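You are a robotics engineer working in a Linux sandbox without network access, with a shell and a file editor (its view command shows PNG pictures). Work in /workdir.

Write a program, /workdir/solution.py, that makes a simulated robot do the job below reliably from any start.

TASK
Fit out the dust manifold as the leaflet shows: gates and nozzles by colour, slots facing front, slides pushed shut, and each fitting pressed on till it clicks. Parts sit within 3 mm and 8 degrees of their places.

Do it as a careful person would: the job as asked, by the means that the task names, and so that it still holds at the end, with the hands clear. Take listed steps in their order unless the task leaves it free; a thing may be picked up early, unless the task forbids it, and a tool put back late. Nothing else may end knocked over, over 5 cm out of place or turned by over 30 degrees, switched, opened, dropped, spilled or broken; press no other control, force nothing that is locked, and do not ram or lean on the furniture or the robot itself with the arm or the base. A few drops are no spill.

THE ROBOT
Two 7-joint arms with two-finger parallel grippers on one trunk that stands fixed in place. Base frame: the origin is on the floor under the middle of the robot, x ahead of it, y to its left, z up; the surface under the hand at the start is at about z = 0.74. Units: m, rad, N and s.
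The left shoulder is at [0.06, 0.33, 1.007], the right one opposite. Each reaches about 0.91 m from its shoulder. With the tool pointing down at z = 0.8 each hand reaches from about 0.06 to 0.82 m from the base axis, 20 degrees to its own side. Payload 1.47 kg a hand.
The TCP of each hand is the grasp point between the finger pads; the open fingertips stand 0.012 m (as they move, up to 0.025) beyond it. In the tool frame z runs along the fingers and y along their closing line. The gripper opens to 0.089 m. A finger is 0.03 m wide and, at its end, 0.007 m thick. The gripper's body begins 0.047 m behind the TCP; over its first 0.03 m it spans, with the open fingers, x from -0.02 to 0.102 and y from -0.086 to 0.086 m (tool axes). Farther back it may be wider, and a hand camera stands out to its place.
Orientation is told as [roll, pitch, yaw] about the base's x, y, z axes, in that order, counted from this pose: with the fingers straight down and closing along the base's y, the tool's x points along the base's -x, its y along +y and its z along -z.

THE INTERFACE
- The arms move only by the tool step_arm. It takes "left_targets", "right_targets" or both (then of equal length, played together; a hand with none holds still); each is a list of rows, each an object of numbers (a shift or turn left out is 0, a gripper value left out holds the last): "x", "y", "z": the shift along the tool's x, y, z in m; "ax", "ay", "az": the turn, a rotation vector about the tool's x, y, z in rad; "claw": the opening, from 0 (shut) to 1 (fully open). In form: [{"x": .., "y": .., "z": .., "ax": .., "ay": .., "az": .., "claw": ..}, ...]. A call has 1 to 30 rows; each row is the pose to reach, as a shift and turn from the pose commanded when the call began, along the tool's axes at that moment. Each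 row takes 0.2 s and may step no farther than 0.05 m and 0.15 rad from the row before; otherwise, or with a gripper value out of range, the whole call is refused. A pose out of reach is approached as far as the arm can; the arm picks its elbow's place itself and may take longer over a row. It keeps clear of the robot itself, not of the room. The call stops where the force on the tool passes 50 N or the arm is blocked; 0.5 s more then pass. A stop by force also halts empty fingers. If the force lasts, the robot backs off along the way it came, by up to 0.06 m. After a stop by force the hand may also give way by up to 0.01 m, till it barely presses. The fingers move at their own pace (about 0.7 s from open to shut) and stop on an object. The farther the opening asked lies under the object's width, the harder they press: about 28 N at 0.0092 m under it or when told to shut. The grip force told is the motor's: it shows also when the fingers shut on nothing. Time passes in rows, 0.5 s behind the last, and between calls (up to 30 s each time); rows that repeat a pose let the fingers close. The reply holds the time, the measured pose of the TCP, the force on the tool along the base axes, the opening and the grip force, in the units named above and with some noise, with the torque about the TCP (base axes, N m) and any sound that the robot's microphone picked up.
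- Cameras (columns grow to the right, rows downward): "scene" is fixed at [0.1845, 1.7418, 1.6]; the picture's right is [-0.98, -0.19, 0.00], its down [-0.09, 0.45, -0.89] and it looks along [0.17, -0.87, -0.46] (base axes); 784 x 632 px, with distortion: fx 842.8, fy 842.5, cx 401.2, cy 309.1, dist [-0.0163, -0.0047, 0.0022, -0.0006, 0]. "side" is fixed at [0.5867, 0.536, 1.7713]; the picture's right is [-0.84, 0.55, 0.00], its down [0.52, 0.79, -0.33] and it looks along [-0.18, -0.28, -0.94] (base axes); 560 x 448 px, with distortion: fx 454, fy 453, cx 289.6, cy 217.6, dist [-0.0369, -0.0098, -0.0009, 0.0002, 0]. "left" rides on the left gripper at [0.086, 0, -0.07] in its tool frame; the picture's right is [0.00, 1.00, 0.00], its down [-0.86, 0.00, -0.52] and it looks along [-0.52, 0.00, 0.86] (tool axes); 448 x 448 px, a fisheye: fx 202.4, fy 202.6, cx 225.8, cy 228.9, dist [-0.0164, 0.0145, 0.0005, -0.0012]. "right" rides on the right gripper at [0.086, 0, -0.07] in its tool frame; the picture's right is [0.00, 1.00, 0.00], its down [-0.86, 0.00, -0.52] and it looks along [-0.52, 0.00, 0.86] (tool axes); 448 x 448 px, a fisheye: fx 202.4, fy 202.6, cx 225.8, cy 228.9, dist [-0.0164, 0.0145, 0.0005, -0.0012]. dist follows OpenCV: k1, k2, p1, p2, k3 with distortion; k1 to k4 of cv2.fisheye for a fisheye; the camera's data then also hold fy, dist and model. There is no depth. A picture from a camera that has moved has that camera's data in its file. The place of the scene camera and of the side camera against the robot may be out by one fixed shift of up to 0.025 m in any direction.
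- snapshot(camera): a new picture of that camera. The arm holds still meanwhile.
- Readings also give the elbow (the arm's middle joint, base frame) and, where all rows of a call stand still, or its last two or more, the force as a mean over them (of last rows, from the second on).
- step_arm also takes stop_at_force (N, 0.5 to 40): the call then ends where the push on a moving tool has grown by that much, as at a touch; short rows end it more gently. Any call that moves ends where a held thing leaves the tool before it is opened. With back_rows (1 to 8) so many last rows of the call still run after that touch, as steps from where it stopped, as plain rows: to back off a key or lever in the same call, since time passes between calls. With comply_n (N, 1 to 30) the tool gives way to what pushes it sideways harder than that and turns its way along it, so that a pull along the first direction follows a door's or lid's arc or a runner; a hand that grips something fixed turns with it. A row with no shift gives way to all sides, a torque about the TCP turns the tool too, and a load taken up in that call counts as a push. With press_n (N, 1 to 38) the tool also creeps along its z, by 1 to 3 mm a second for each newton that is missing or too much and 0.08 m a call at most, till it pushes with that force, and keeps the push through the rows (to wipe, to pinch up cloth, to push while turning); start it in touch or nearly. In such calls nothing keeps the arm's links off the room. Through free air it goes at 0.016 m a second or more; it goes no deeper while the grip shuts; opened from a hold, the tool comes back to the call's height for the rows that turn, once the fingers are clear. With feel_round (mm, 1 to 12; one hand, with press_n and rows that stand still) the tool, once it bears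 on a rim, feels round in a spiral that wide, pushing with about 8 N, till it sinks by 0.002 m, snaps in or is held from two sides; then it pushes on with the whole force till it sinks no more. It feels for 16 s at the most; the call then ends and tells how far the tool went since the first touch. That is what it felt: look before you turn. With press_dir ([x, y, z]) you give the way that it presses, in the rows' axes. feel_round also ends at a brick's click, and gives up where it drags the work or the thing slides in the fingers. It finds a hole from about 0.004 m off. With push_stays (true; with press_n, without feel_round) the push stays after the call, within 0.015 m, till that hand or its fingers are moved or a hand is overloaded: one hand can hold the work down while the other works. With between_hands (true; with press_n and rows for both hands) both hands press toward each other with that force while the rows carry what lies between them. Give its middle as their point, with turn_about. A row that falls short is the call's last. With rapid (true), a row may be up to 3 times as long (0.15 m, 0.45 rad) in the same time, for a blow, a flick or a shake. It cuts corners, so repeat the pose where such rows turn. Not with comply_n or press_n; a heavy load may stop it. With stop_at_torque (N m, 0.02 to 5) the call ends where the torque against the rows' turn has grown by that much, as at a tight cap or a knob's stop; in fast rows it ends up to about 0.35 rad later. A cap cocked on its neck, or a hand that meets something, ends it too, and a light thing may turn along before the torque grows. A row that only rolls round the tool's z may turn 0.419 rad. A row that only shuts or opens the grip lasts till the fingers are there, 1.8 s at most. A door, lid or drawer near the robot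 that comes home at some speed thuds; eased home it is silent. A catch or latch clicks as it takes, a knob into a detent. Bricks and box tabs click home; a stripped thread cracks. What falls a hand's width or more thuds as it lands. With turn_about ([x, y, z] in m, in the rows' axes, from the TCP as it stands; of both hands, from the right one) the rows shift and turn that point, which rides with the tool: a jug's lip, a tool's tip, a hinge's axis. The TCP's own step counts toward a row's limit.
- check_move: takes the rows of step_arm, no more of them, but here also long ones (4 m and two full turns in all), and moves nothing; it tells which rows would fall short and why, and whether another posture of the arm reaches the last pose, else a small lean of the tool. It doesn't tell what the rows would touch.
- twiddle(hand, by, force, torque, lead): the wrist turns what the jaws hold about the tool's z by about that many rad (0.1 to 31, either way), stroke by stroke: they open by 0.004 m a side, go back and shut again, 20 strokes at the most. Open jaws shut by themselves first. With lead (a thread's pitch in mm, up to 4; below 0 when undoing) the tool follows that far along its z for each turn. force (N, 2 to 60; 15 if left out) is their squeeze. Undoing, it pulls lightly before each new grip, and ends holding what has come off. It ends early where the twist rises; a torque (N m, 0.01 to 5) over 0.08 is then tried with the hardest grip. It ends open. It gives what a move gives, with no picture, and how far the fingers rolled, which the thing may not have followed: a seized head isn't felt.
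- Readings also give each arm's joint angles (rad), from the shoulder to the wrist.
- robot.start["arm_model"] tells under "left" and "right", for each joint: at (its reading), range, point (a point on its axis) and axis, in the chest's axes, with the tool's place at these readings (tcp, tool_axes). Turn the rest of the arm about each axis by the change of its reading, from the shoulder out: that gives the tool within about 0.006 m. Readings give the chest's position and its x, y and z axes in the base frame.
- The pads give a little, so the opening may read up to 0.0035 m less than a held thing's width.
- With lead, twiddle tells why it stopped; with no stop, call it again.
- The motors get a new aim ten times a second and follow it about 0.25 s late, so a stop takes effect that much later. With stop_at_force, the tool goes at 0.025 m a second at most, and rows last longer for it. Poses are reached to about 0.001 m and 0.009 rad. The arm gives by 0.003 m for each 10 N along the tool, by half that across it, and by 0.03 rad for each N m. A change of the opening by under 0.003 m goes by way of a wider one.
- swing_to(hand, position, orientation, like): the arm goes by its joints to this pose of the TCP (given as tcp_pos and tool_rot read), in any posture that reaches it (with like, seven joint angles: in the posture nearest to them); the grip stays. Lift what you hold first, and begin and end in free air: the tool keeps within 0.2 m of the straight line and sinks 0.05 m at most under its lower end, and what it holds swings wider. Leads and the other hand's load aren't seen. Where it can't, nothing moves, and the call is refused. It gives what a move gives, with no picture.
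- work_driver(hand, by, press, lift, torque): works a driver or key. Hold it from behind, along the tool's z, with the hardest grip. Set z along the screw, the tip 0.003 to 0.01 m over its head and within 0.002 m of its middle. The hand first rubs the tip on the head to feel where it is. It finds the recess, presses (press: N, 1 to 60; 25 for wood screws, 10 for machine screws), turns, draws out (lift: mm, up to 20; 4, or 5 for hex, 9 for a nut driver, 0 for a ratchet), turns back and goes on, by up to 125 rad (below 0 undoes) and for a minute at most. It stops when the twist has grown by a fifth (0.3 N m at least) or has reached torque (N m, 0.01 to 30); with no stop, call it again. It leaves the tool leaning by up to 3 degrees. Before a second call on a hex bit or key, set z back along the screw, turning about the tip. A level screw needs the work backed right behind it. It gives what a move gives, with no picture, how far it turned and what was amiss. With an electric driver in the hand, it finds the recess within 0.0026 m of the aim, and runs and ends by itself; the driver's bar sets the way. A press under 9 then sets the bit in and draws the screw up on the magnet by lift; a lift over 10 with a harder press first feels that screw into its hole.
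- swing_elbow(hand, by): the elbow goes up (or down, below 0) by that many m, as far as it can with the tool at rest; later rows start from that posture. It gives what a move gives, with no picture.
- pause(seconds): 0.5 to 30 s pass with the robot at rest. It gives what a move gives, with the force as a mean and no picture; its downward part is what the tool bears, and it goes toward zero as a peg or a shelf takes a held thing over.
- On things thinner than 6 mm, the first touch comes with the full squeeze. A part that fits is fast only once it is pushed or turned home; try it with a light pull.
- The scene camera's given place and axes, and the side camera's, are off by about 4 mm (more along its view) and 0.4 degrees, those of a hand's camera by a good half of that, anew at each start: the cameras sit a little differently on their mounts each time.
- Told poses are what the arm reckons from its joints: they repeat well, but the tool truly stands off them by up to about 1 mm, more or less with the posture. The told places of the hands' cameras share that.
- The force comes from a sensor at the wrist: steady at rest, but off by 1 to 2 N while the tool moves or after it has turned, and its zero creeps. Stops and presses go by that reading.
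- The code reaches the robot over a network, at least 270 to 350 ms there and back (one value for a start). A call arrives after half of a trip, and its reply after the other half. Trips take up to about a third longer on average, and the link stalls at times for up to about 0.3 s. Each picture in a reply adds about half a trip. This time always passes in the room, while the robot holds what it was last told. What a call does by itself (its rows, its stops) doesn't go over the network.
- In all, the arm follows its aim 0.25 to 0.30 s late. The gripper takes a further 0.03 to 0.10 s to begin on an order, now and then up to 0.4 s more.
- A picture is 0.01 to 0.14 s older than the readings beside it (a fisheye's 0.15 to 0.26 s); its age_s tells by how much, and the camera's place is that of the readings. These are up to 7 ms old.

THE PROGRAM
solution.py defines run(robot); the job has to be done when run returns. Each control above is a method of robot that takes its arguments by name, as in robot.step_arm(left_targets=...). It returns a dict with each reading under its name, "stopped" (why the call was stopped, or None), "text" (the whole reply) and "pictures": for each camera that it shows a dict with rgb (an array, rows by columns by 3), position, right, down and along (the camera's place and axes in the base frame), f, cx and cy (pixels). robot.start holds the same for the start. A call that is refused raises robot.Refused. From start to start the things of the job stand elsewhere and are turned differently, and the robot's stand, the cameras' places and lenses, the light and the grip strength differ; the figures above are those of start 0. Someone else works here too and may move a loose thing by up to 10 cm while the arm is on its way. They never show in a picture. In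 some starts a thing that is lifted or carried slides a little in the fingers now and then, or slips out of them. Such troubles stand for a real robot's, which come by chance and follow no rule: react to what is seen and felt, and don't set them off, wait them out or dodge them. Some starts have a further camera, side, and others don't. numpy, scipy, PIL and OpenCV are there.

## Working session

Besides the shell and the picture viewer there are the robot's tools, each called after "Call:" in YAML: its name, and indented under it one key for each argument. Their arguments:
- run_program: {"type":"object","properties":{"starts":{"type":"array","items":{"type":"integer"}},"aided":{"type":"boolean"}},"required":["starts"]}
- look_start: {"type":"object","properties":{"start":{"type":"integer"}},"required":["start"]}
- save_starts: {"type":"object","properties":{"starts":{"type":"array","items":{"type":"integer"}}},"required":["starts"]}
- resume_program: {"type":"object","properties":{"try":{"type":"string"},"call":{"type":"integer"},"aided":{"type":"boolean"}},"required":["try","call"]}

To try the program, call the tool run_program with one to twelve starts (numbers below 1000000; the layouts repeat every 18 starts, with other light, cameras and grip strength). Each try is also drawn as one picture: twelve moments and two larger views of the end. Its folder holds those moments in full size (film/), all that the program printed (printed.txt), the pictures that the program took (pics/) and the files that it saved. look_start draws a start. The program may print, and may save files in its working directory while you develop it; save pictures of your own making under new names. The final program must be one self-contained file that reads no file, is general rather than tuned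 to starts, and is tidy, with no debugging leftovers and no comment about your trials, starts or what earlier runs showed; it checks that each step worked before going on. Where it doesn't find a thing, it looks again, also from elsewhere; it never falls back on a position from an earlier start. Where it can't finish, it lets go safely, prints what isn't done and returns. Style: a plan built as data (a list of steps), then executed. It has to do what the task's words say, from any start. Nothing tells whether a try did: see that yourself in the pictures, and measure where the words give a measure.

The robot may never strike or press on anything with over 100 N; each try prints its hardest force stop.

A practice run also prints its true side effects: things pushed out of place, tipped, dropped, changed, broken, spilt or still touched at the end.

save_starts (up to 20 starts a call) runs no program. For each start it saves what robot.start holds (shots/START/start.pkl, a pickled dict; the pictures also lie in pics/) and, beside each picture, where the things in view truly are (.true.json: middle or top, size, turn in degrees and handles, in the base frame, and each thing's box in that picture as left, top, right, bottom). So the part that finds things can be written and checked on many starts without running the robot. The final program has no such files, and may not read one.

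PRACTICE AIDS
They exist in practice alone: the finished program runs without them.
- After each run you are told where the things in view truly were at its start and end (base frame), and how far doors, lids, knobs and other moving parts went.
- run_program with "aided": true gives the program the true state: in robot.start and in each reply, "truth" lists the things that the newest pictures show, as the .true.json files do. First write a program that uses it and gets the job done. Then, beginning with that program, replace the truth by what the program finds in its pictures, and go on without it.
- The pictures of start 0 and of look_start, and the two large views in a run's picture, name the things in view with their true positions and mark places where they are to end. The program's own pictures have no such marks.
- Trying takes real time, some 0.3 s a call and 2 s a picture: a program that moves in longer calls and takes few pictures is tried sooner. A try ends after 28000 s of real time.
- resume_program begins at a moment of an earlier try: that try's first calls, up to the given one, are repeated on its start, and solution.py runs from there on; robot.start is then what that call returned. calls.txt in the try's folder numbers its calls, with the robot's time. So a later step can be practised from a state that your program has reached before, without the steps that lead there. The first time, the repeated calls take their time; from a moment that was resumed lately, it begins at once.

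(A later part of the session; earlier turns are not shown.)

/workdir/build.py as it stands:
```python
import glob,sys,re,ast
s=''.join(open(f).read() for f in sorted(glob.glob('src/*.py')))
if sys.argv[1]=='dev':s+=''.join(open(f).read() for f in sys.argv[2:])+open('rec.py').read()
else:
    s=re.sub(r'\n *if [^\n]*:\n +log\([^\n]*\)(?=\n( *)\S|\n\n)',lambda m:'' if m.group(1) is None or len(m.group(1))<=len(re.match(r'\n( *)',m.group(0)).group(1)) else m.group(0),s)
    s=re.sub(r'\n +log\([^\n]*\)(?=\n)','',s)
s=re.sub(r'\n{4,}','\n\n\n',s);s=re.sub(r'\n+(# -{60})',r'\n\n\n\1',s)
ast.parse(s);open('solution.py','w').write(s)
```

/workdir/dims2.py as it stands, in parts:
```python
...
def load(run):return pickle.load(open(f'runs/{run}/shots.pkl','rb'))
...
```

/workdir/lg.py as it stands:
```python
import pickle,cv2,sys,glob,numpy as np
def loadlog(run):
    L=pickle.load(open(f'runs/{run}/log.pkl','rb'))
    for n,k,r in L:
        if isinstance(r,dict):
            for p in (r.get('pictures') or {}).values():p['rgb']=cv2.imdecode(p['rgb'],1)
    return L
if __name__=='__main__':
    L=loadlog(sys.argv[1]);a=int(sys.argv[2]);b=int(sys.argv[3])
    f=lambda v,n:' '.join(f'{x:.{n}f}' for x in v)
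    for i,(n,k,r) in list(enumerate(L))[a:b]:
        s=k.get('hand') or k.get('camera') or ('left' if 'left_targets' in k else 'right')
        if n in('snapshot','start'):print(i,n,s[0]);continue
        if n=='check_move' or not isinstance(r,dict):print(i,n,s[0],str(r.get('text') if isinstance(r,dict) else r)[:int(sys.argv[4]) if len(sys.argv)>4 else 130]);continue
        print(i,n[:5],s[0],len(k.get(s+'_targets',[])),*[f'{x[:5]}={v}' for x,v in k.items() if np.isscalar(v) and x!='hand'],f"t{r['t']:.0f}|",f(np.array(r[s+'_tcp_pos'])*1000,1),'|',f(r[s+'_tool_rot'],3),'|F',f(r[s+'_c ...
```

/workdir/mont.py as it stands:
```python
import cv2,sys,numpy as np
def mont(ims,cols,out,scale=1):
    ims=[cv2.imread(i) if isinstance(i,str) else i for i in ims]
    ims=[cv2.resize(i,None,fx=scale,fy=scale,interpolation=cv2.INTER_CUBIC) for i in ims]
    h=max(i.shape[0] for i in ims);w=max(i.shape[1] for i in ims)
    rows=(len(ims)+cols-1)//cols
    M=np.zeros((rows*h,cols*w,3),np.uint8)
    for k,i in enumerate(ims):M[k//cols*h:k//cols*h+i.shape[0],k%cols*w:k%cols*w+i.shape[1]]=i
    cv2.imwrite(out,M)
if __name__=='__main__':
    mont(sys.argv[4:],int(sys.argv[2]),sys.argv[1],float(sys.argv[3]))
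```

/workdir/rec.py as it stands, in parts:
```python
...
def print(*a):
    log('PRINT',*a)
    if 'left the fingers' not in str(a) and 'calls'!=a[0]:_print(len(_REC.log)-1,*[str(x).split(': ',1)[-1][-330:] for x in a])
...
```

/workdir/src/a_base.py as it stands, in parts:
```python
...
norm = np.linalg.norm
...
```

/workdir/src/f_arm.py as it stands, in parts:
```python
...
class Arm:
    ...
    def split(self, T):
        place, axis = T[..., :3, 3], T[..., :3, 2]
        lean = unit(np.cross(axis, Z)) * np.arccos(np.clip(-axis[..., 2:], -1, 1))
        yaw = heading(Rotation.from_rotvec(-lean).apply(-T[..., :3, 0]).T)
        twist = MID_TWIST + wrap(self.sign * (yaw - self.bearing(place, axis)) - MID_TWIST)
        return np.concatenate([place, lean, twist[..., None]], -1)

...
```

Call:
run_program:
  starts: [1000,1001,1002,1003,1004,1005,1006,1007,1008,1009,1010,1011]

```text
start 1000: the program ran to its end; ended at 707 s after 292 calls; force stops 0; side effects: none; picture: runs/015_start1000/film.png
truly, at the start (base frame, m): gate slide middle [0.467, 0.222, 0.751], turned 9.0 degrees; gate slide middle [0.597, 0.087, 0.751], turned 55.0 degrees; gate slide middle [0.47, 0.135, 0.751], turned 57.0 degrees; blast gate middle [0.596, 0.255, 0.765], turned -87.0 degrees; hose nozzle middle [0.524, -0.091, 0.769], turned -168.0 degrees; blast gate middle [0.656, 0.52, 0.765], turned -86.0 degrees; hose nozzle middle [0.609, -0.096, 0.767], turned 98.0 degrees; blast gate middle [0.455, 0.396, 0.765], turned -82.0 degrees; hose nozzle middle [0.516, -0.276, 0.765], turned -175.0 degrees; pipe end cap middle [0.627, 0.376, 0.773], turned 39.0 degrees; vacuum hose cuff middle [0.636, -0.229, 0.773], turned 28.0 degrees; pipe rest middle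 [0.636, -0.229, 0.746], turned -77.0 degrees
truly, at the end (base frame, m): gate slide middle [0.684, 0.09, 0.848], turned -90.0 degrees; gate slide middle [0.684, 0.186, 0.848], turned -90.0 degrees; gate slide middle [0.684, -0.005, 0.848], turned -90.0 degrees; blast gate middle [0.69, 0.185, 0.839], turned -90.0 degrees; hose nozzle middle [0.69, 0.185, 0.875], turned -138.0 degrees; blast gate middle [0.69, 0.09, 0.839], turned -90.0 degrees; hose nozzle middle [0.69, 0.09, 0.873], turned 116.0 degrees; blast gate middle [0.69, -0.005, 0.839], turned -90.0 degrees; hose nozzle middle [0.69, -0.005, 0.872], turned -144.0 degrees; pipe end cap middle [0.69, 0.254, 0.782], turned 180.0 degrees; vacuum hose cuff middle [0.69, -0.086, 0.782], turned 0.0 degrees
The manifold is fitted out.

start 1001: the program ran to its end; ended at 771 s after 308 calls; force stops 0; side effects: none; picture: runs/015_start1001/film.png
truly, at the start (base frame, m): gate slide middle [0.356, 0.323, 0.751], turned 142.0 degrees; gate slide middle [0.483, 0.121, 0.751], turned -43.0 degrees; gate slide middle [0.361, 0.11, 0.751], turned -6.0 degrees; blast gate middle [0.488, 0.367, 0.765], turned -90.0 degrees; hose nozzle middle [0.382, -0.001, 0.769], turned -124.0 degrees; blast gate middle [0.493, 0.564, 0.765], turned -87.0 degrees; hose nozzle middle [0.475, -0.073, 0.767], turned -121.0 degrees; blast gate middle [0.39, 0.419, 0.765], turned -93.0 degrees; hose nozzle middle [0.444, -0.222, 0.765], turned -76.0 degrees; pipe end cap middle [0.507, 0.457, 0.773], turned 55.0 degrees; vacuum hose cuff middle [0.673, -0.055, 0.773], turned 15.0 degrees; leaflet middle [0.747, 0.307, 0.873], turned -84.0 degrees; pipe rest middle [0.507, 0.457, 0.746], turned -55.0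 degrees
truly, at the end (base frame, m): gate slide middle [0.584, 0.286, 0.848], turned -90.0 degrees; gate slide middle [0.584, 0.19, 0.848], turned -90.0 degrees; gate slide middle [0.584, 0.095, 0.848], turned -90.0 degrees; blast gate middle [0.59, 0.285, 0.839], turned -90.0 degrees; hose nozzle middle [0.59, 0.285, 0.876], turned -80.0 degrees; blast gate middle [0.59, 0.19, 0.839], turned -90.0 degrees; hose nozzle middle [0.59, 0.19, 0.874], turned -90.0 degrees; blast gate middle [0.59, 0.095, 0.839], turned -90.0 degrees; hose nozzle middle [0.59, 0.095, 0.871], turned -32.0 degrees; pipe end cap middle [0.59, 0.354, 0.782], turned 0.0 degrees; vacuum hose cuff middle [0.59, 0.014, 0.782], turned 0.0 degrees; pipe rest middle [0.507, 0.457, 0.746], turned -55.0 degrees
shut the yellow gate with a slide: the yellow gate's slide left the fingers
The manifold is fitted out.

start 1002: the program ran to its end; ended at 858 s after 358 calls; force stops 0; side effects: none; picture: runs/015_start1002/film.png
truly, at the start (base frame, m): gate slide middle [0.611, 0.189, 0.751], turned -95.0 degrees; gate slide middle [0.635, 0.02, 0.751], turned -84.0 degrees; gate slide middle [0.537, 0.102, 0.751], turned -100.0 degrees; blast gate middle [0.634, 0.29, 0.765], turned -93.0 degrees; hose nozzle middle [0.586, -0.09, 0.769], turned -179.0 degrees; blast gate middle [0.547, 0.498, 0.765], turned -9.0 degrees; hose nozzle middle [0.674, -0.11, 0.767], turned -120.0 degrees; blast gate middle [0.556, 0.419, 0.765], turned -90.0 degrees; hose nozzle middle [0.699, -0.348, 0.765], turned -146.0 degrees; pipe end cap middle [0.689, 0.455, 0.773], turned 20.0 degrees; vacuum hose cuff middle [0.692, -0.22, 0.773], turned -11.0 degrees
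truly, at the end (base frame, m): gate slide middle [0.734, -0.005, 0.848], turned -90.0 degrees; gate slide middle [0.734, 0.09, 0.848], turned -89.0 degrees; gate slide middle [0.734, 0.185, 0.848], turned -90.0 degrees; blast gate middle [0.74, 0.185, 0.839], turned -90.0 degrees; hose nozzle middle [0.74, 0.185, 0.875], turned -150.0 degrees; blast gate middle [0.74, 0.09, 0.839], turned -89.0 degrees; hose nozzle middle [0.74, 0.09, 0.873], turned -105.0 degrees; blast gate middle [0.74, -0.005, 0.839], turned -90.0 degrees; hose nozzle middle [0.741, -0.004, 0.872], turned 154.0 degrees; pipe end cap middle [0.74, 0.254, 0.782], turned -180.0 degrees; vacuum hose cuff middle [0.74, -0.086, 0.782], turned 0.0 degrees
press on the yellow gate, slot to the front: the left arm did not get there: it fell short
shut the blue gate with a slide: the blue gate's slide did not go into its slot
The manifold is fitted out.

start 1003: the program ran to its end; ended at 733 s after 299 calls; force stops 0; side effects: none; picture: runs/015_start1003/film.png
truly, at the start (base frame, m): gate slide middle [0.377, 0.289, 0.751], turned -140.0 degrees; gate slide middle [0.358, 0.194, 0.751], turned -64.0 degrees; gate slide middle [0.47, 0.188, 0.751], turned -81.0 degrees; blast gate middle [0.512, 0.295, 0.765], turned -76.0 degrees; hose nozzle middle [0.394, -0.073, 0.769], turned -8.0 degrees; blast gate middle [0.46, 0.568, 0.765], turned 179.0 degrees; hose nozzle middle [0.525, 0.015, 0.767], turned -61.0 degrees; blast gate middle [0.447, 0.382, 0.765], turned -86.0 degrees; hose nozzle middle [0.434, -0.204, 0.765], turned -36.0 degrees; pipe end cap middle [0.567, 0.43, 0.773], turned 36.0 degrees; vacuum hose cuff middle [0.526, -0.145, 0.773], turned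 -10.0 degrees; pipe rest middle [0.526, -0.145, 0.746], turned -115.0 degrees; pipe rest middle [0.567, 0.43, 0.746], turned -74.0 degrees
truly, at the end (base frame, m): gate slide middle [0.584, 0.284, 0.848], turned -90.0 degrees; gate slide middle [0.584, 0.095, 0.848], turned -90.0 degrees; gate slide middle [0.584, 0.19, 0.848], turned -90.0 degrees; blast gate middle [0.59, 0.285, 0.839], turned -90.0 degrees; hose nozzle middle [0.59, 0.285, 0.875], turned 29.0 degrees; blast gate middle [0.59, 0.19, 0.839], turned -90.0 degrees; hose nozzle middle [0.59, 0.19, 0.873], turned -64.0 degrees; blast gate middle [0.59, 0.095, 0.839], turned -90.0 degrees; hose nozzle middle [0.59, 0.095, 0.871], turned -15.0 degrees; pipe end cap middle [0.59, 0.354, 0.782], turned 0.0 degrees; vacuum hose cuff middle [0.59, 0.014, 0.782], turned 180.0 degrees; pipe rest middle [0.567, 0.43, 0.746], turned -74.0 degrees
shut the red gate with a slide: the red gate's slide left the fingers
press on the red nozzle: the red nozzle left the fingers
The manifold is fitted out.

start 1004: the program ran to its end; ended at 707 s after 286 calls; force stops 0; side effects: none; picture: runs/015_start1004/film.png
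truly, at the start (base frame, m): gate slide middle [0.5, 0.245, 0.751], turned -97.0 degrees; gate slide middle [0.521, 0.146, 0.751], turned -116.0 degrees; gate slide middle [0.578, 0.059, 0.751], turned 85.0 degrees; blast gate middle [0.596, 0.233, 0.765], turned -66.0 degrees; hose nozzle middle [0.489, -0.15, 0.769], turned -105.0 degrees; blast gate middle [0.588, 0.553, 0.765], turned -149.0 degrees; hose nozzle middle [0.46, -0.037, 0.767], turned -67.0 degrees; blast gate middle [0.601, 0.387, 0.765], turned -66.0 degrees; hose nozzle middle [0.613, -0.135, 0.765], turned -13.0 degrees; pipe end cap middle [0.694, 0.458, 0.773], turned 37.0 degrees; vacuum hose cuff middle [0.738, -0.162, 0.773], turned 0.0 degrees
truly, at the end (base frame, m): gate slide middle [0.685, 0.14, 0.848], turned -90.0 degrees; gate slide middle [0.684, 0.045, 0.848], turned -90.0 degrees; gate slide middle [0.684, 0.235, 0.848], turned -90.0 degrees; blast gate middle [0.69, 0.235, 0.839], turned -90.0 degrees; hose nozzle middle [0.69, 0.235, 0.875], turned -60.0 degrees; blast gate middle [0.69, 0.14, 0.839], turned -90.0 degrees; hose nozzle middle [0.69, 0.14, 0.873], turned -37.0 degrees; blast gate middle [0.69, 0.045, 0.839], turned -90.0 degrees; hose nozzle middle [0.69, 0.045, 0.871], turned 2.0 degrees; pipe end cap middle [0.69, 0.304, 0.782], turned 180.0 degrees; vacuum hose cuff middle [0.69, -0.036, 0.782], turned 180.0 degrees
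The manifold is fitted out.

start 1005: the program ran to its end; ended at 720 s after 303 calls; force stops 0; side effects: none; picture: runs/015_start1005/film.png
truly, at the start (base frame, m): gate slide middle [0.529, 0.307, 0.751], turned -107.0 degrees; gate slide middle [0.433, 0.367, 0.751], turned 123.0 degrees; gate slide middle [0.473, 0.186, 0.751], turned -53.0 degrees; blast gate middle [0.526, 0.425, 0.765], turned -115.0 degrees; hose nozzle middle [0.445, 0.036, 0.769], turned -89.0 degrees; blast gate middle [0.566, 0.67, 0.765], turned -89.0 degrees; hose nozzle middle [0.555, 0.086, 0.767], turned 155.0 degrees; blast gate middle [0.438, 0.528, 0.765], turned -52.0 degrees; hose nozzle middle [0.556, -0.126, 0.765], turned -144.0 degrees; pipe end cap middle [0.736, 0.539, 0.773], turned 53.0 degrees; vacuum hose cuff middle [0.673, -0.021, 0.773], turned -9.0 degrees; pipe rest middle [0.673, -0.021, 0.746], turned -113.0 degrees
truly, at the end (base frame, m): gate slide middle [0.634, 0.335, 0.848], turned -90.0 degrees; gate slide middle [0.634, 0.145, 0.848], turned -90.0 degrees; gate slide middle [0.634, 0.24, 0.848], turned -90.0 degrees; blast gate middle [0.64, 0.335, 0.839], turned -90.0 degrees; hose nozzle middle [0.64, 0.335, 0.875], turned -42.0 degrees; blast gate middle [0.64, 0.24, 0.839], turned -90.0 degrees; hose nozzle middle [0.64, 0.24, 0.873], turned 139.0 degrees; blast gate middle [0.64, 0.145, 0.839], turned -90.0 degrees; hose nozzle middle [0.64, 0.145, 0.871], turned -114.0 degrees; pipe end cap middle [0.64, 0.404, 0.782], turned 0.0 degrees; vacuum hose cuff middle [0.64, 0.064, 0.782], turned 180.0 degrees
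shut the red gate with a slide: the red gate's slide left the fingers
The manifold is fitted out.

start 1006: the program ran to its end; ended at 978 s after 383 calls; force stops 0; side effects: none; picture: runs/015_start1006/film.png
truly, at the start (base frame, m): gate slide middle [0.592, 0.181, 0.751], turned 103.0 degrees; gate slide middle [0.635, 0.11, 0.751], turned -83.0 degrees; gate slide middle [0.594, 0.021, 0.751], turned 167.0 degrees; blast gate middle [0.576, 0.294, 0.765], turned -85.0 degrees; hose nozzle middle [0.548, -0.153, 0.769], turned -80.0 degrees; blast gate middle [0.647, 0.495, 0.765], turned -97.0 degrees; hose nozzle middle [0.637, -0.085, 0.767], turned -89.0 degrees; blast gate middle [0.564, 0.373, 0.765], turned -90.0 degrees; hose nozzle middle [0.534, -0.303, 0.765], turned -48.0 degrees; pipe end cap middle [0.696, 0.33, 0.773], turned 48.0 degrees; vacuum hose cuff middle [0.701, -0.271, 0.773], turned 48.0 degrees; pipe rest middle [0.701, -0.271, 0.746], turned -56.0 degrees
truly, at the end (base frame, m): gate slide middle [0.592, 0.181, 0.751], turned 103.0 degrees; gate slide middle [0.635, 0.11, 0.751], turned -83.0 degrees; gate slide middle [0.594, 0.021, 0.751], turned 167.0 degrees; blast gate middle [0.883, 0.195, 0.771], turned -55.0 degrees; hose nozzle middle [0.548, -0.153, 0.769], turned -80.0 degrees; blast gate middle [0.647, 0.495, 0.765], turned -97.0 degrees; hose nozzle middle [0.637, -0.085, 0.767], turned -89.0 degrees; blast gate middle [0.564, 0.373, 0.765], turned -90.0 degrees; hose nozzle middle [0.534, -0.303, 0.765], turned -48.0 degrees; pipe end cap middle [0.696, 0.33, 0.773], turned 48.0 degrees; vacuum hose cuff middle [0.701, -0.271, 0.773], turned 48.0 degrees
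press on the red gate, slot to the front: the red gate left the fingers
press on the red gate, slot to the front: the red gate is not in sight
press on the red gate, slot to the front: the red gate is not in sight
press on the red gate, slot to the front: the red gate is not in sight
press on the red gate, slot to the front: the red gate is not in sight
press on the red gate, slot to the front: no hand can get there
press on the red gate, slot to the front: the red gate is not in sight
press on the red gate, slot to the front: the red gate is not in sight
Not done: press on the red gate, slot to the front; press on the yellow gate, slot to the front; press on the blue gate, slot to the front; shut the red gate with a slide; shut the yellow gate with a slide; shut the blue gate with a slide; press on the red nozzle; press on the yellow nozzle; press on the blue nozzle; press on the end cap; press on the hose cuff; look the work over; take the hands clear

start 1007: the program ran to its end; ended at 734 s after 303 calls; force stops 0; side effects: none; picture: runs/015_start1007/film.png
truly, at the start (base frame, m): gate slide middle [0.455, 0.286, 0.751], turned -85.0 degrees; gate slide middle [0.565, 0.202, 0.751], turned -125.0 degrees; gate slide middle [0.508, 0.085, 0.751], turned -96.0 degrees; blast gate middle [0.548, 0.369, 0.765], turned -90.0 degrees; hose nozzle middle [0.493, -0.089, 0.769], turned -74.0 degrees; blast gate middle [0.664, 0.567, 0.765], turned 177.0 degrees; hose nozzle middle [0.592, 0.053, 0.767], turned -98.0 degrees; blast gate middle [0.466, 0.396, 0.765], turned -85.0 degrees; hose nozzle middle [0.607, -0.106, 0.765], turned -69.0 degrees; pipe end cap middle [0.674, 0.44, 0.773], turned -19.0 degrees; vacuum hose cuff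 middle [0.71, -0.085, 0.773], turned 11.0 degrees; pipe rest middle [0.71, -0.085, 0.746], turned -94.0 degrees
truly, at the end (base frame, m): gate slide middle [0.684, 0.19, 0.848], turned -90.0 degrees; gate slide middle [0.684, 0.095, 0.848], turned -90.0 degrees; gate slide middle [0.684, 0.284, 0.848], turned -90.0 degrees; blast gate middle [0.69, 0.285, 0.839], turned -90.0 degrees; hose nozzle middle [0.69, 0.285, 0.875], turned -44.0 degrees; blast gate middle [0.69, 0.19, 0.839], turned -90.0 degrees; hose nozzle middle [0.69, 0.19, 0.873], turned -80.0 degrees; blast gate middle [0.69, 0.095, 0.839], turned -90.0 degrees; hose nozzle middle [0.69, 0.095, 0.871], turned -53.0 degrees; pipe end cap middle [0.69, 0.354, 0.782], turned 0.0 degrees; vacuum hose cuff middle [0.69, 0.014, 0.782], turned 0.0 degrees
press on the blue gate, slot to the front: the blue gate left the fingers
The manifold is fitted out.

start 1008: the program ran to its end; ended at 715 s after 290 calls; force stops 0; side effects: none; picture: runs/015_start1008/film.png
truly, at the start (base frame, m): gate slide middle [0.406, 0.336, 0.751], turned -180.0 degrees; gate slide middle [0.37, 0.238, 0.751], turned -70.0 degrees; gate slide middle [0.474, 0.254, 0.751], turned -51.0 degrees; blast gate middle [0.515, 0.477, 0.765], turned -169.0 degrees; hose nozzle middle [0.476, 0.117, 0.769], turned 119.0 degrees; blast gate middle [0.409, 0.665, 0.765], turned -81.0 degrees; hose nozzle middle [0.52, 0.037, 0.767], turned 10.0 degrees; blast gate middle [0.387, 0.424, 0.765], turned -55.0 degrees; hose nozzle middle [0.478, -0.114, 0.765], turned 133.0 degrees; pipe end cap middle [0.555, 0.603, 0.773], turned 9.0 degrees; vacuum hose cuff middle [0.611, -0.011, 0.773],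 turned -13.0 degrees; pipe rest middle [0.611, -0.011, 0.746], turned -118.0 degrees
truly, at the end (base frame, m): gate slide middle [0.584, 0.24, 0.848], turned -90.0 degrees; gate slide middle [0.584, 0.145, 0.848], turned -90.0 degrees; gate slide middle [0.584, 0.335, 0.848], turned -90.0 degrees; blast gate middle [0.59, 0.335, 0.839], turned -90.0 degrees; hose nozzle middle [0.59, 0.335, 0.876], turned 149.0 degrees; blast gate middle [0.59, 0.24, 0.839], turned -90.0 degrees; hose nozzle middle [0.59, 0.24, 0.873], turned 23.0 degrees; blast gate middle [0.59, 0.145, 0.839], turned -90.0 degrees; hose nozzle middle [0.59, 0.145, 0.871], turned 147.0 degrees; pipe end cap middle [0.59, 0.404, 0.782], turned 180.0 degrees; vacuum hose cuff middle [0.59, 0.064, 0.782], turned 0.0 degrees; pipe rest middle [0.554, 0.603, 0.746], turned -101.0 degrees
The manifold is fitted out.

start 1009: the program ran to its end; ended at 730 s after 301 calls; force stops 0; side effects: none; picture: runs/015_start1009/film.png
truly, at the start (base frame, m): gate slide middle [0.341, 0.246, 0.751], turned -59.0 degrees; gate slide middle [0.482, 0.256, 0.751], turned -117.0 degrees; gate slide middle [0.357, 0.143, 0.751], turned -113.0 degrees; blast gate middle [0.496, 0.381, 0.765], turned -14.0 degrees; hose nozzle middle [0.363, -0.153, 0.769], turned -68.0 degrees; blast gate middle [0.337, 0.516, 0.765], turned -108.0 degrees; hose nozzle middle [0.346, 0.04, 0.767], turned -116.0 degrees; blast gate middle [0.415, 0.38, 0.765], turned 0.0 degrees; hose nozzle middle [0.449, -0.093, 0.765], turned 143.0 degrees; pipe end cap middle [0.478, 0.503, 0.773], turned 13.0 degrees; vacuum hose cuff middle [0.524, -0.206, 0.773], turned 28.0 degrees; pipe rest middle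 [0.524, -0.206, 0.746], turned -76.0 degrees
truly, at the end (base frame, m): gate slide middle [0.534, 0.14, 0.848], turned -90.0 degrees; gate slide middle [0.534, 0.236, 0.848], turned -90.0 degrees; gate slide middle [0.534, 0.046, 0.848], turned -90.0 degrees; blast gate middle [0.54, 0.235, 0.839], turned -90.0 degrees; hose nozzle middle [0.54, 0.235, 0.875], turned -24.0 degrees; blast gate middle [0.54, 0.14, 0.839], turned -90.0 degrees; hose nozzle middle [0.54, 0.14, 0.873], turned -101.0 degrees; blast gate middle [0.54, 0.045, 0.839], turned -90.0 degrees; hose nozzle middle [0.54, 0.045, 0.871], turned 158.0 degrees; pipe end cap middle [0.54, 0.304, 0.782], turned 179.0 degrees; vacuum hose cuff middle [0.54, -0.036, 0.782], turned 180.0 degrees; pipe rest middle [0.478, 0.503, 0.746], turned -97.0 degrees
shut the red gate with a slide: the red gate's slide has slid too far in the fingers
The manifold is fitted out.

start 1010: the program ran to its end; ended at 870 s after 345 calls; force stops 0; side effects: none; picture: runs/015_start1010/film.png
truly, at the start (base frame, m): gate slide middle [0.566, 0.188, 0.751], turned -68.0 degrees; gate slide middle [0.61, 0.036, 0.751], turned 9.0 degrees; gate slide middle [0.528, 0.06, 0.751], turned 94.0 degrees; blast gate middle [0.47, 0.331, 0.765], turned -103.0 degrees; hose nozzle middle [0.586, -0.139, 0.769], turned -120.0 degrees; blast gate middle [0.59, 0.391, 0.765], turned -80.0 degrees; hose nozzle middle [0.454, -0.023, 0.767], turned -62.0 degrees; blast gate middle [0.591, 0.301, 0.765], turned -59.0 degrees; hose nozzle middle [0.629, -0.231, 0.765], turned 130.0 degrees; pipe end cap middle [0.664, 0.536, 0.773], turned 32.0 degrees; vacuum hose cuff middle [0.689, -0.131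, 0.773], turned 26.0 degrees
truly, at the end (base frame, m): gate slide middle [0.684, 0.045, 0.848], turned -90.0 degrees; gate slide middle [0.684, 0.14, 0.848], turned -90.0 degrees; gate slide middle [0.684, 0.235, 0.848], turned -90.0 degrees; blast gate middle [0.69, 0.235, 0.839], turned -90.0 degrees; hose nozzle middle [0.69, 0.235, 0.876], turned -93.0 degrees; blast gate middle [0.69, 0.14, 0.839], turned -90.0 degrees; hose nozzle middle [0.69, 0.14, 0.873], turned -5.0 degrees; blast gate middle [0.69, 0.045, 0.839], turned -90.0 degrees; hose nozzle middle [0.691, 0.045, 0.872], turned 173.0 degrees; pipe end cap middle [0.69, 0.304, 0.782], turned 2.0 degrees; vacuum hose cuff middle [0.69, -0.036, 0.782], turned 0.0 degrees
shut the blue gate with a slide: the blue gate's slide left the fingers
press on the yellow nozzle: the yellow nozzle left the fingers
The manifold is fitted out.

start 1011: the program ran to its end; ended at 820 s after 322 calls; force stops 0; side effects: none; picture: runs/015_start1011/film.png
truly, at the start (base frame, m): gate slide middle [0.602, 0.005, 0.751], turned 131.0 degrees; gate slide middle [0.553, 0.146, 0.751], turned 21.0 degrees; gate slide middle [0.485, 0.058, 0.751], turned 167.0 degrees; blast gate middle [0.597, 0.26, 0.765], turned 150.0 degrees; hose nozzle middle [0.472, -0.263, 0.769], turned -70.0 degrees; blast gate middle [0.57, 0.449, 0.765], turned -96.0 degrees; hose nozzle middle [0.476, -0.135, 0.767], turned -128.0 degrees; blast gate middle [0.484, 0.304, 0.765], turned -146.0 degrees; hose nozzle middle [0.608, -0.328, 0.765], turned 70.0 degrees; pipe end cap middle [0.712, 0.394, 0.773], turned -8.0 degrees; vacuum hose cuff middle [0.59, -0.224, 0.773], turned 46.0 degrees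; pipe rest middle [0.59, -0.224, 0.746], turned -58.0 degrees
truly, at the end (base frame, m): gate slide middle [0.684, 0.04, 0.848], turned -90.0 degrees; gate slide middle [0.685, -0.054, 0.848], turned -90.0 degrees; gate slide middle [0.684, 0.135, 0.848], turned -90.0 degrees; blast gate middle [0.69, 0.135, 0.839], turned -90.0 degrees; hose nozzle middle [0.69, 0.135, 0.875], turned 5.0 degrees; blast gate middle [0.69, 0.04, 0.839], turned -90.0 degrees; hose nozzle middle [0.69, 0.04, 0.873], turned -144.0 degrees; blast gate middle [0.69, -0.055, 0.839], turned -90.0 degrees; hose nozzle middle [0.69, -0.055, 0.871], turned 115.0 degrees; pipe end cap middle [0.69, 0.204, 0.782], turned 180.0 degrees; vacuum hose cuff middle [0.69, -0.136, 0.782], turned 0.0 degrees
The manifold is fitted out.
```

View /workdir/runs/015_start1006/film.png

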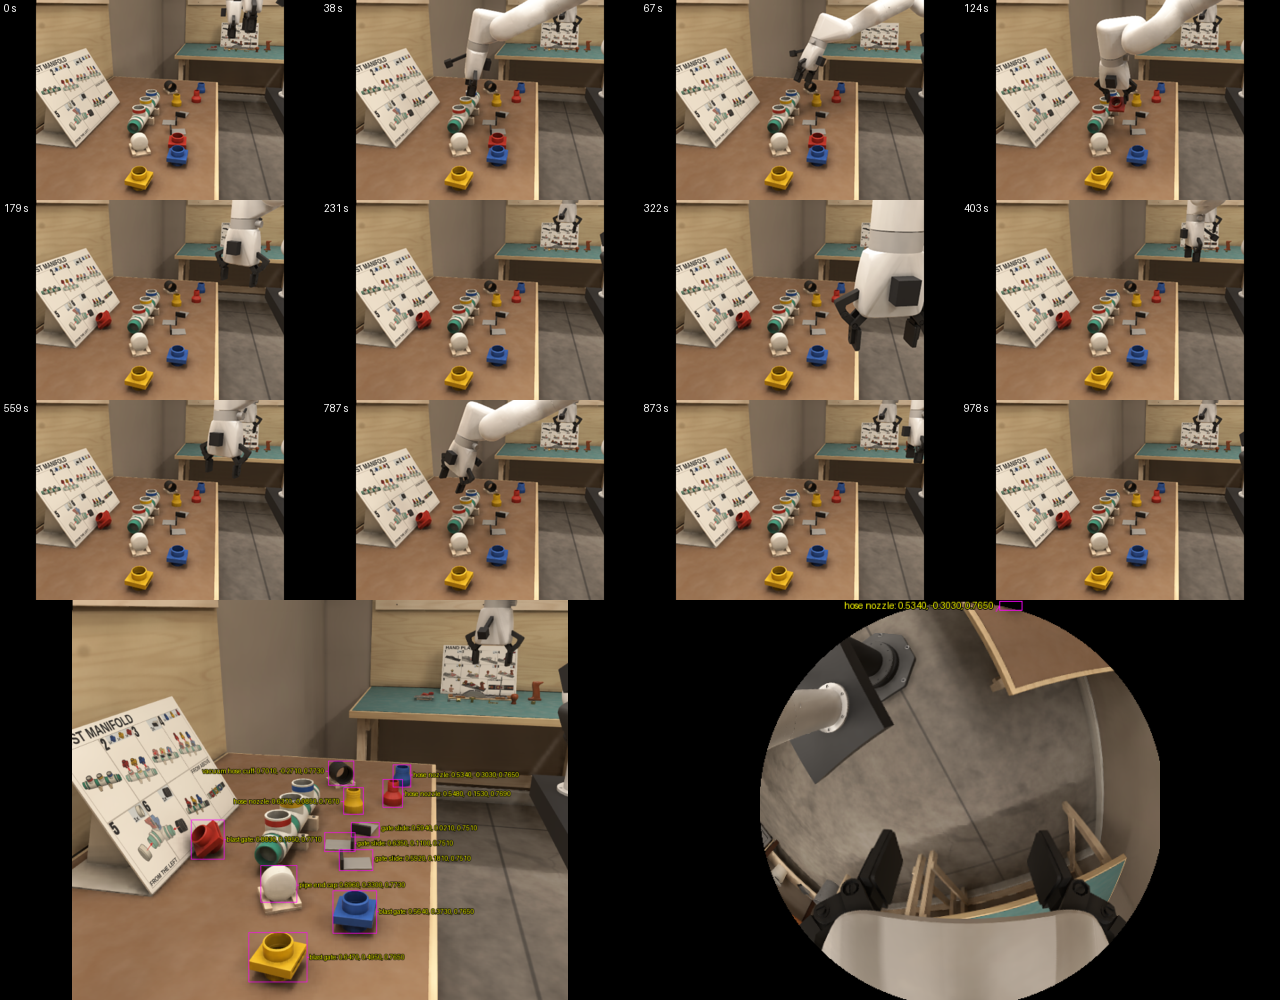

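```bash
cd /workdir; sed -n 30,70p runs/015_start1006/calls.txt | cut -c1-260; ls runs/015_start1006/pics/*.png | head -30 | xargs -n1 basename | tr '\n' ' '
```

```text
30 69.3 s snapshot
31 88.0 s swing_elbow
32 92.2 s step_arm
33 97.0 s swing_to
34 99.5 s swing_to
35 99.8 s check_move
36 103.2 s step_arm
37 103.6 s snapshot
38 106.2 s check_move
39 106.6 s check_move
40 110.2 s step_arm
41 110.5 s snapshot
42 112.7 s step_arm
43 115.4 s step_arm
44 115.7 s snapshot
45 117.9 s step_arm
46 119.8 s step_arm
47 124.0 s step_arm
48 124.4 s snapshot
49 127.2 s step_arm
50 129.0 s step_arm
51 129.3 s check_move
52 131.0 s step_arm
53 133.7 s swing_to
54 136.4 s swing_to
55 136.8 s check_move
56 141.0 s step_arm
57 141.3 s snapshot
58 146.6 s check_move
59 149.4 s step_arm
60 149.8 s snapshot
61 154.5 s check_move
62 158.6 s step_arm
63 158.9 s snapshot
64 159.9 s check_move
65 164.8 s step_arm
66 165.2 s snapshot
67 170.2 s check_move
68 174.2 s step_arm
69 174.5 s snapshot
70 175.4 s check_move
000_left.png 000_right.png 000_scene.png 000_side.png 008_right.png 015_left.png 020_left.png 025_left.png 034_right.png 040_right.png 050_left.png 055_left.png 058_left.png 063_left.png 075_left.png 079_left.png 083_left.png 086_left.png 090_left.png 093_left.png 097_left.png 101_left.png 104_left.png 109_left.png 116_right.png 123_left.png 127_left.png 130_left.png 134_left.png 138_left.png 
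```

```bash
cd /workdir && python - <<'E'
import cv2,numpy as np,glob,json
f=sorted(glob.glob('runs/015_start1006/pics/*_left.png')+glob.glob('runs/015_start1006/pics/*_right.png'))
out=[]
for x in f:
    j=json.load(open(x[:-4]+'.json'));d=np.linalg.norm(np.subtract(j['position'],(0.883,0.195,0.771)))
    if int(x.split('/')[-1][:3])>63:out.append((d,x,np.round(j['position'],3)))
out.sort(key=lambda a:a[0]);sel=[]
for d,x,p in out:
    if not any(np.linalg.norm(p-q)<0.02 for _,_,q in sel):sel.append((d,x,p))
for s in sel[:8]:print(s)
print(len(f))
cv2.imwrite('v/a.png',np.vstack([np.hstack([cv2.imread(x[1]) for x in sel[i:i+3]]) for i in (0,3)]))
E
cat dv.py; cat stress.py; cat t14.py
```

```text
(np.float64(0.24954129918712853), 'runs/015_start1006/pics/338_left.png', array([0.794, 0.37 , 0.925]))
(np.float64(0.2651182943517855), 'runs/015_start1006/pics/303_left.png', array([0.712, 0.338, 0.914]))
(np.float64(0.2843061905762869), 'runs/015_start1006/pics/316_left.png', array([0.695, 0.278, 0.967]))
(np.float64(0.2872927774936223), 'runs/015_start1006/pics/403_left.png', array([0.692, 0.133, 0.976]))
(np.float64(0.3041746373384868), 'runs/015_start1006/pics/183_left.png', array([0.644, 0.112, 0.94 ]))
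(np.float64(0.3057416065896168), 'runs/015_start1006/pics/342_left.png', array([0.767, 0.374, 0.99 ]))
(np.float64(0.31690727350441167), 'runs/015_start1006/pics/275_left.png', array([0.697, 0.34 , 0.982]))
(np.float64(0.3277369219358723), 'runs/015_start1006/pics/332_left.png', array([0.64 , 0.281, 0.973]))
100
from lg import *
from mont import mont
import glob,time
for f in sorted(glob.glob('src/*.py')):exec(compile(open(f).read(),f,'exec'))
np.set_printoptions(precision=2,suppress=True,linewidth=170)
PAL=np.array([(90,110,140),(0,0,255),(0,220,255),(255,60,0),(0,200,0),(255,255,255),(0,0,0),(255,150,255),(99,99,99)],np.uint8)
RUNS6=[f'006_start{i}' for i in (0,2,3,4,6,8,9,11,12,13,15,17)]
def snaps(L):
    last=L[0][2]
    for i,(n,k,r) in enumerate(L):
        if n=='snapshot':yield i,k['camera'],r['pictures'][k['camera']],last,r.get('truth')
        elif isinstance(r,dict) and 'left_tcp_pos' in r:last=r
def camT(p):
    return pose(p['position'],Rotation.from_matrix(np.array([p['right'],p['down'],p['along']]).T).as_rotvec())
import types
VERB=[0]
def log(*a):
    if VERB[0]:print(*[f'{x:.2f}' if isinstance(x,(float,np.floating)) else x for x in a])
def overlay(v,bodies,crop=None,scale=1):
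    d=Drawing(v,bodies);im=(255*(v.rgb/255)**.8).astype(np.uint8)[...,::-1];o0=np.zeros(2)
    if crop is not None:
        c,h=crop;o0=np.round(v.project(c))-h;im=cv2.getRectSubPix(im.copy(),(2*h,2*h),tuple(map(float,o0+h-.5)))
    im=cv2.resize(im,None,fx=scale,fy=scale,interpolation=cv2.INTER_CUBIC)
    for b in bodies:
        for u in Outline(v,b,d).in_picture()[0]:cv2.circle(im,tuple(np.round((u-o0+.5)*scale-.5).astype(int).tolist()),int(scale>2),(0,255,0),-1)
    return im
def err(part,truth):
    key=part.name.split()[-1];key={'gate':'blast gate'}.get(key,key)
    ts=[t for t in truth if key in t['name']]
    if not ts:return None
    t=min(ts,key=lambda t:norm(part.place-t['centre']))
    return (part.place-t['centre'])*1e3,wrap(heading(part.T[:,0])-(t['yaw']+90)*DEG)/DEG if len(part.spins)==1 else wrap(heading(part.T[:,2])-(t['yaw']+(70 if 'cap' in key else -104.5))*DEG)/DEG if part.rest else 0
import functools as _ft
@_ft.lru_cache(2)
def rundata(run):return loadlog(run),pickle.load(open(f'runs/{run}/state.pkl','rb'))
def restore(run,i):
    L,S=rundata(run);s=S[i];F=Fitter(types.SimpleNamespace(start=L[0][2],Refused=KeyError,check_move=lambda **k:{'text':'ok'}));W=F.world
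    a=F.arm=[a for a in F.arms if a.side==s['side']][0];a.T=a.aim=s['T'];a.mount=pose(0.5e-3*Z*run.startswith('008'))@s['mount'];a.gap=s['gap'];a.grip=a.first_grip=s['grip'];a.load=W.parts.get(s['load'])
    F.park=lambda:None
    W.manifold.T,W.surveyed,W.leaflet.T=s['manifold'],s['surveyed'],s['leaflet']
    for n,(T,k,f,c,h,r,*e) in s['parts'].items():
        p=W.parts[n];p.T,p.known,p.fitted,p.support,p.handled,p.fell=T,k,f,0 if h and c==1 else int(c),h,e[0] if e else h
        if p.rest:p.rest.T=r
    S0=[x for x in S.values() if sum(v[1] for v in x['parts'].values())>5][0];W.places=[v[0][:2,3] for v in S0['parts'].values() if v[1]]
    if a.load:a.load.width=a.gap
    return F,View(L[i][2]['pictures'][a.side],a.T@a.mount,Body(hand_shape(a.gap),a.T)),L[i][2].get('truth')
_send=Arm.send;_rs=[]
ATTEMPTS=6
def _s(a,poses,gap=None,along=None,**o):
    if not _rs:_rs.append(np.random.default_rng(int(a.robot.start['pictures']['left']['rgb'].sum())))
    if a.load and along is None and len(poses)>7 and not a.load.fell and not getattr(a.load,'tried',0):
        a.load.tried=1
        if _rs[0].random()<(0.45 if isinstance(a.load,Slide) else 0.5 if a.load.rest else 0.25):
            k=_rs[0].integers(len(poses)//3,len(poses)-3);t=a.targets(poses[:k+3])
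            for row in t[a.side+'_targets'][k:]:row['claw']=min(1,(a.gap+0.02)/OPEN)
            a.read(a.robot.step_arm(**t));a.aim=a.T if a.stopped else poses[:k+3][-1];log('TESTDROP',k,len(poses))
            part,a.load=a.load,None;part.known,part.fell=False,True
            raise Setback(f"the {part.name} left the fingers")
    return _send(a,poses,gap,along,**o)
Arm.send=_s
_co=carry_out
def carry_out(f,s):
    return _co(f,s) or 'gate' not in s.text
_fe=Handler.fetch
def _f(s,p):
    if _rs and not p.handled and not p.rest and _rs[0].random()<0.07:
        s.find(p);log('TESTDRAG',p.name);s.drag(p)
    return _fe(s,p)
Handler.fetch=_f
_fi=Worker.find
def _g(s,p):
    if getattr(p,'gone',0)>=2:raise Setback('skip: left the fingers')
    try:_fi(s,p)
    except Setback as e:
        p.gone=getattr(p,'gone',0)+('not in sight' in str(e));raise
Worker.find=_g
# replay find sequences: run name i j k...
from dv import *
run,name=sys.argv[1:3];ii=list(map(int,sys.argv[3:]));VERB[0]=1
F,v,tr=restore(run,ii[0]);W=F.world;p=W.parts[name];ims=[]
for i in ii:
    _,v,tr=restore(run,i);t=time.time();W.observe(v,p);print(i,p.known,p.support,err(p,tr),round(np.arccos(p.T[2,2])/DEG),p.votes,'%.1fs'%(time.time()-t))
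    ims.append(overlay(v,[p]+W.bodies([p]),(p.place,75),2.5))
mont(ims,4,'v/a.png');cv2.imwrite(f'v/a_{ii[0]}.png',np.hstack(ims))
```

View /workdir/v/a.png

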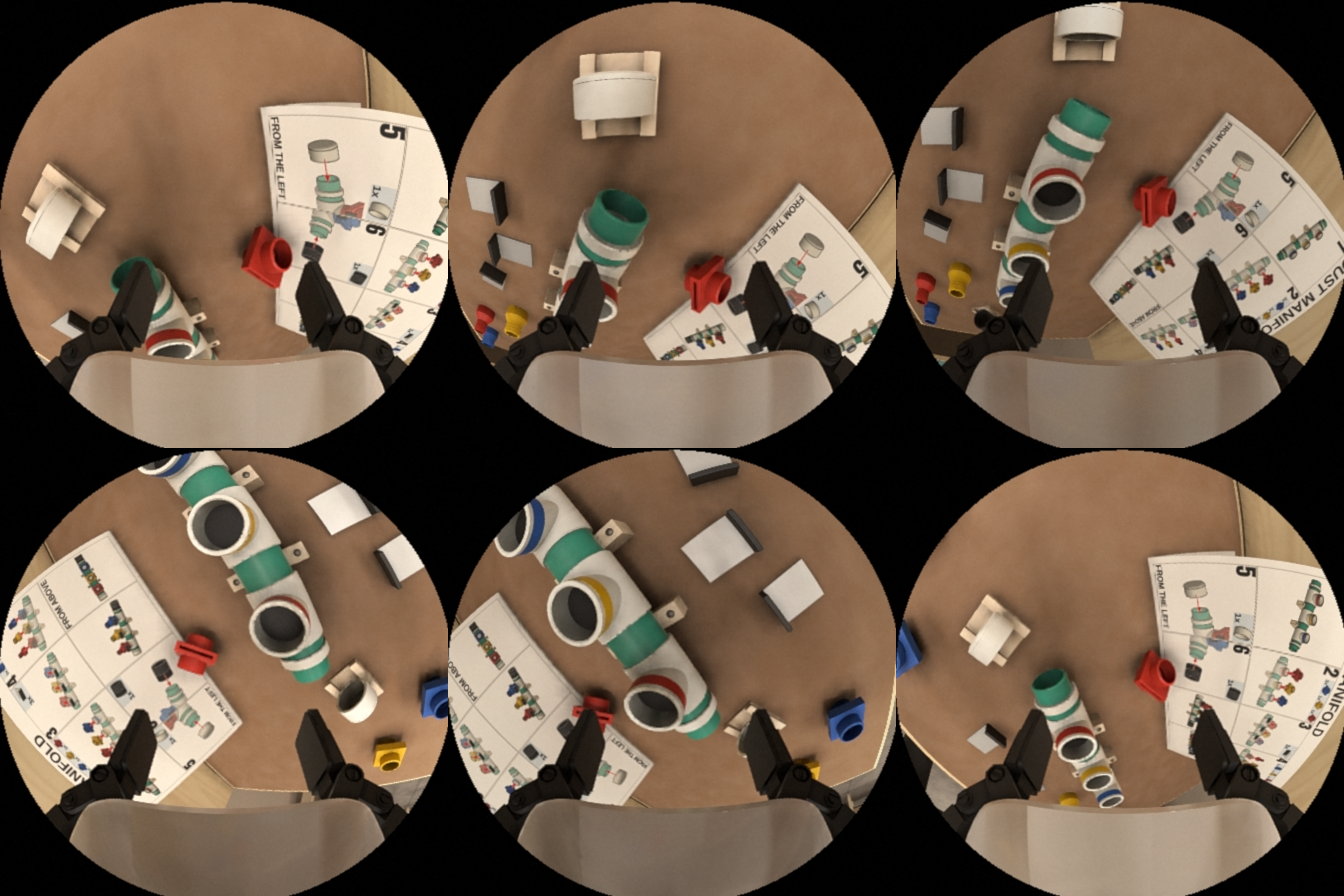

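```bash
cd /workdir && cp solution.py /workdir/v/final_015.py && python build.py dev
```

```text
(no output)
```

Call:
run_program:
  starts: [1002,1006]
  aided: true

```text
start 1002: the program ran to its end; ended at 742 s after 310 calls; force stops 0; side effects: none; picture: runs/016_start1002/film.png
truly, at the start (base frame, m): gate slide middle [0.611, 0.189, 0.751], turned -95.0 degrees; gate slide middle [0.635, 0.02, 0.751], turned -84.0 degrees; gate slide middle [0.537, 0.102, 0.751], turned -100.0 degrees; blast gate middle [0.634, 0.29, 0.765], turned -93.0 degrees; hose nozzle middle [0.586, -0.09, 0.769], turned -179.0 degrees; blast gate middle [0.547, 0.498, 0.765], turned -9.0 degrees; hose nozzle middle [0.674, -0.11, 0.767], turned -120.0 degrees; blast gate middle [0.556, 0.419, 0.765], turned -90.0 degrees; hose nozzle middle [0.699, -0.348, 0.765], turned -146.0 degrees; pipe end cap middle [0.689, 0.455, 0.773], turned 20.0 degrees; vacuum hose cuff middle [0.692, -0.22, 0.773], turned -11.0 degrees
truly, at the end (base frame, m): gate slide middle [0.734, -0.005, 0.848], turned -90.0 degrees; gate slide middle [0.734, 0.09, 0.848], turned -90.0 degrees; gate slide middle [0.734, 0.186, 0.848], turned -90.0 degrees; blast gate middle [0.74, 0.185, 0.839], turned -90.0 degrees; hose nozzle middle [0.74, 0.185, 0.875], turned -149.0 degrees; blast gate middle [0.74, 0.09, 0.839], turned -90.0 degrees; hose nozzle middle [0.74, 0.09, 0.873], turned -104.0 degrees; blast gate middle [0.74, -0.005, 0.839], turned -90.0 degrees; hose nozzle middle [0.741, -0.004, 0.872], turned 153.0 degrees; pipe end cap middle [0.74, 0.254, 0.782], turned -180.0 degrees; vacuum hose cuff middle [0.74, -0.086, 0.782], turned 0.0 degrees
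310 The manifold is fitted out.

start 1006: the program ran to its end; ended at 735 s after 308 calls; force stops 0; side effects: none; picture: runs/016_start1006/film.png
truly, at the start (base frame, m): gate slide middle [0.592, 0.181, 0.751], turned 103.0 degrees; gate slide middle [0.635, 0.11, 0.751], turned -83.0 degrees; gate slide middle [0.594, 0.021, 0.751], turned 167.0 degrees; blast gate middle [0.576, 0.294, 0.765], turned -85.0 degrees; hose nozzle middle [0.548, -0.153, 0.769], turned -80.0 degrees; blast gate middle [0.647, 0.495, 0.765], turned -97.0 degrees; hose nozzle middle [0.637, -0.085, 0.767], turned -89.0 degrees; blast gate middle [0.564, 0.373, 0.765], turned -90.0 degrees; hose nozzle middle [0.534, -0.303, 0.765], turned -48.0 degrees; pipe end cap middle [0.696, 0.33, 0.773], turned 48.0 degrees; vacuum hose cuff middle [0.701, -0.271, 0.773], turned 48.0 degrees; pipe rest middle [0.701, -0.271, 0.746], turned -56.0 degrees
truly, at the end (base frame, m): gate slide middle [0.735, -0.005, 0.848], turned -90.0 degrees; gate slide middle [0.734, 0.09, 0.848], turned -90.0 degrees; gate slide middle [0.734, 0.185, 0.848], turned -90.0 degrees; blast gate middle [0.74, 0.185, 0.839], turned -90.0 degrees; hose nozzle middle [0.74, 0.185, 0.875], turned -50.0 degrees; blast gate middle [0.74, 0.09, 0.839], turned -90.0 degrees; hose nozzle middle [0.74, 0.09, 0.873], turned -72.0 degrees; blast gate middle [0.74, -0.005, 0.839], turned -90.0 degrees; hose nozzle middle [0.74, -0.005, 0.871], turned -124.0 degrees; pipe end cap middle [0.74, 0.254, 0.782], turned -180.0 degrees; vacuum hose cuff middle [0.74, -0.086, 0.782], turned 0.0 degrees
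308 The manifold is fitted out.
```

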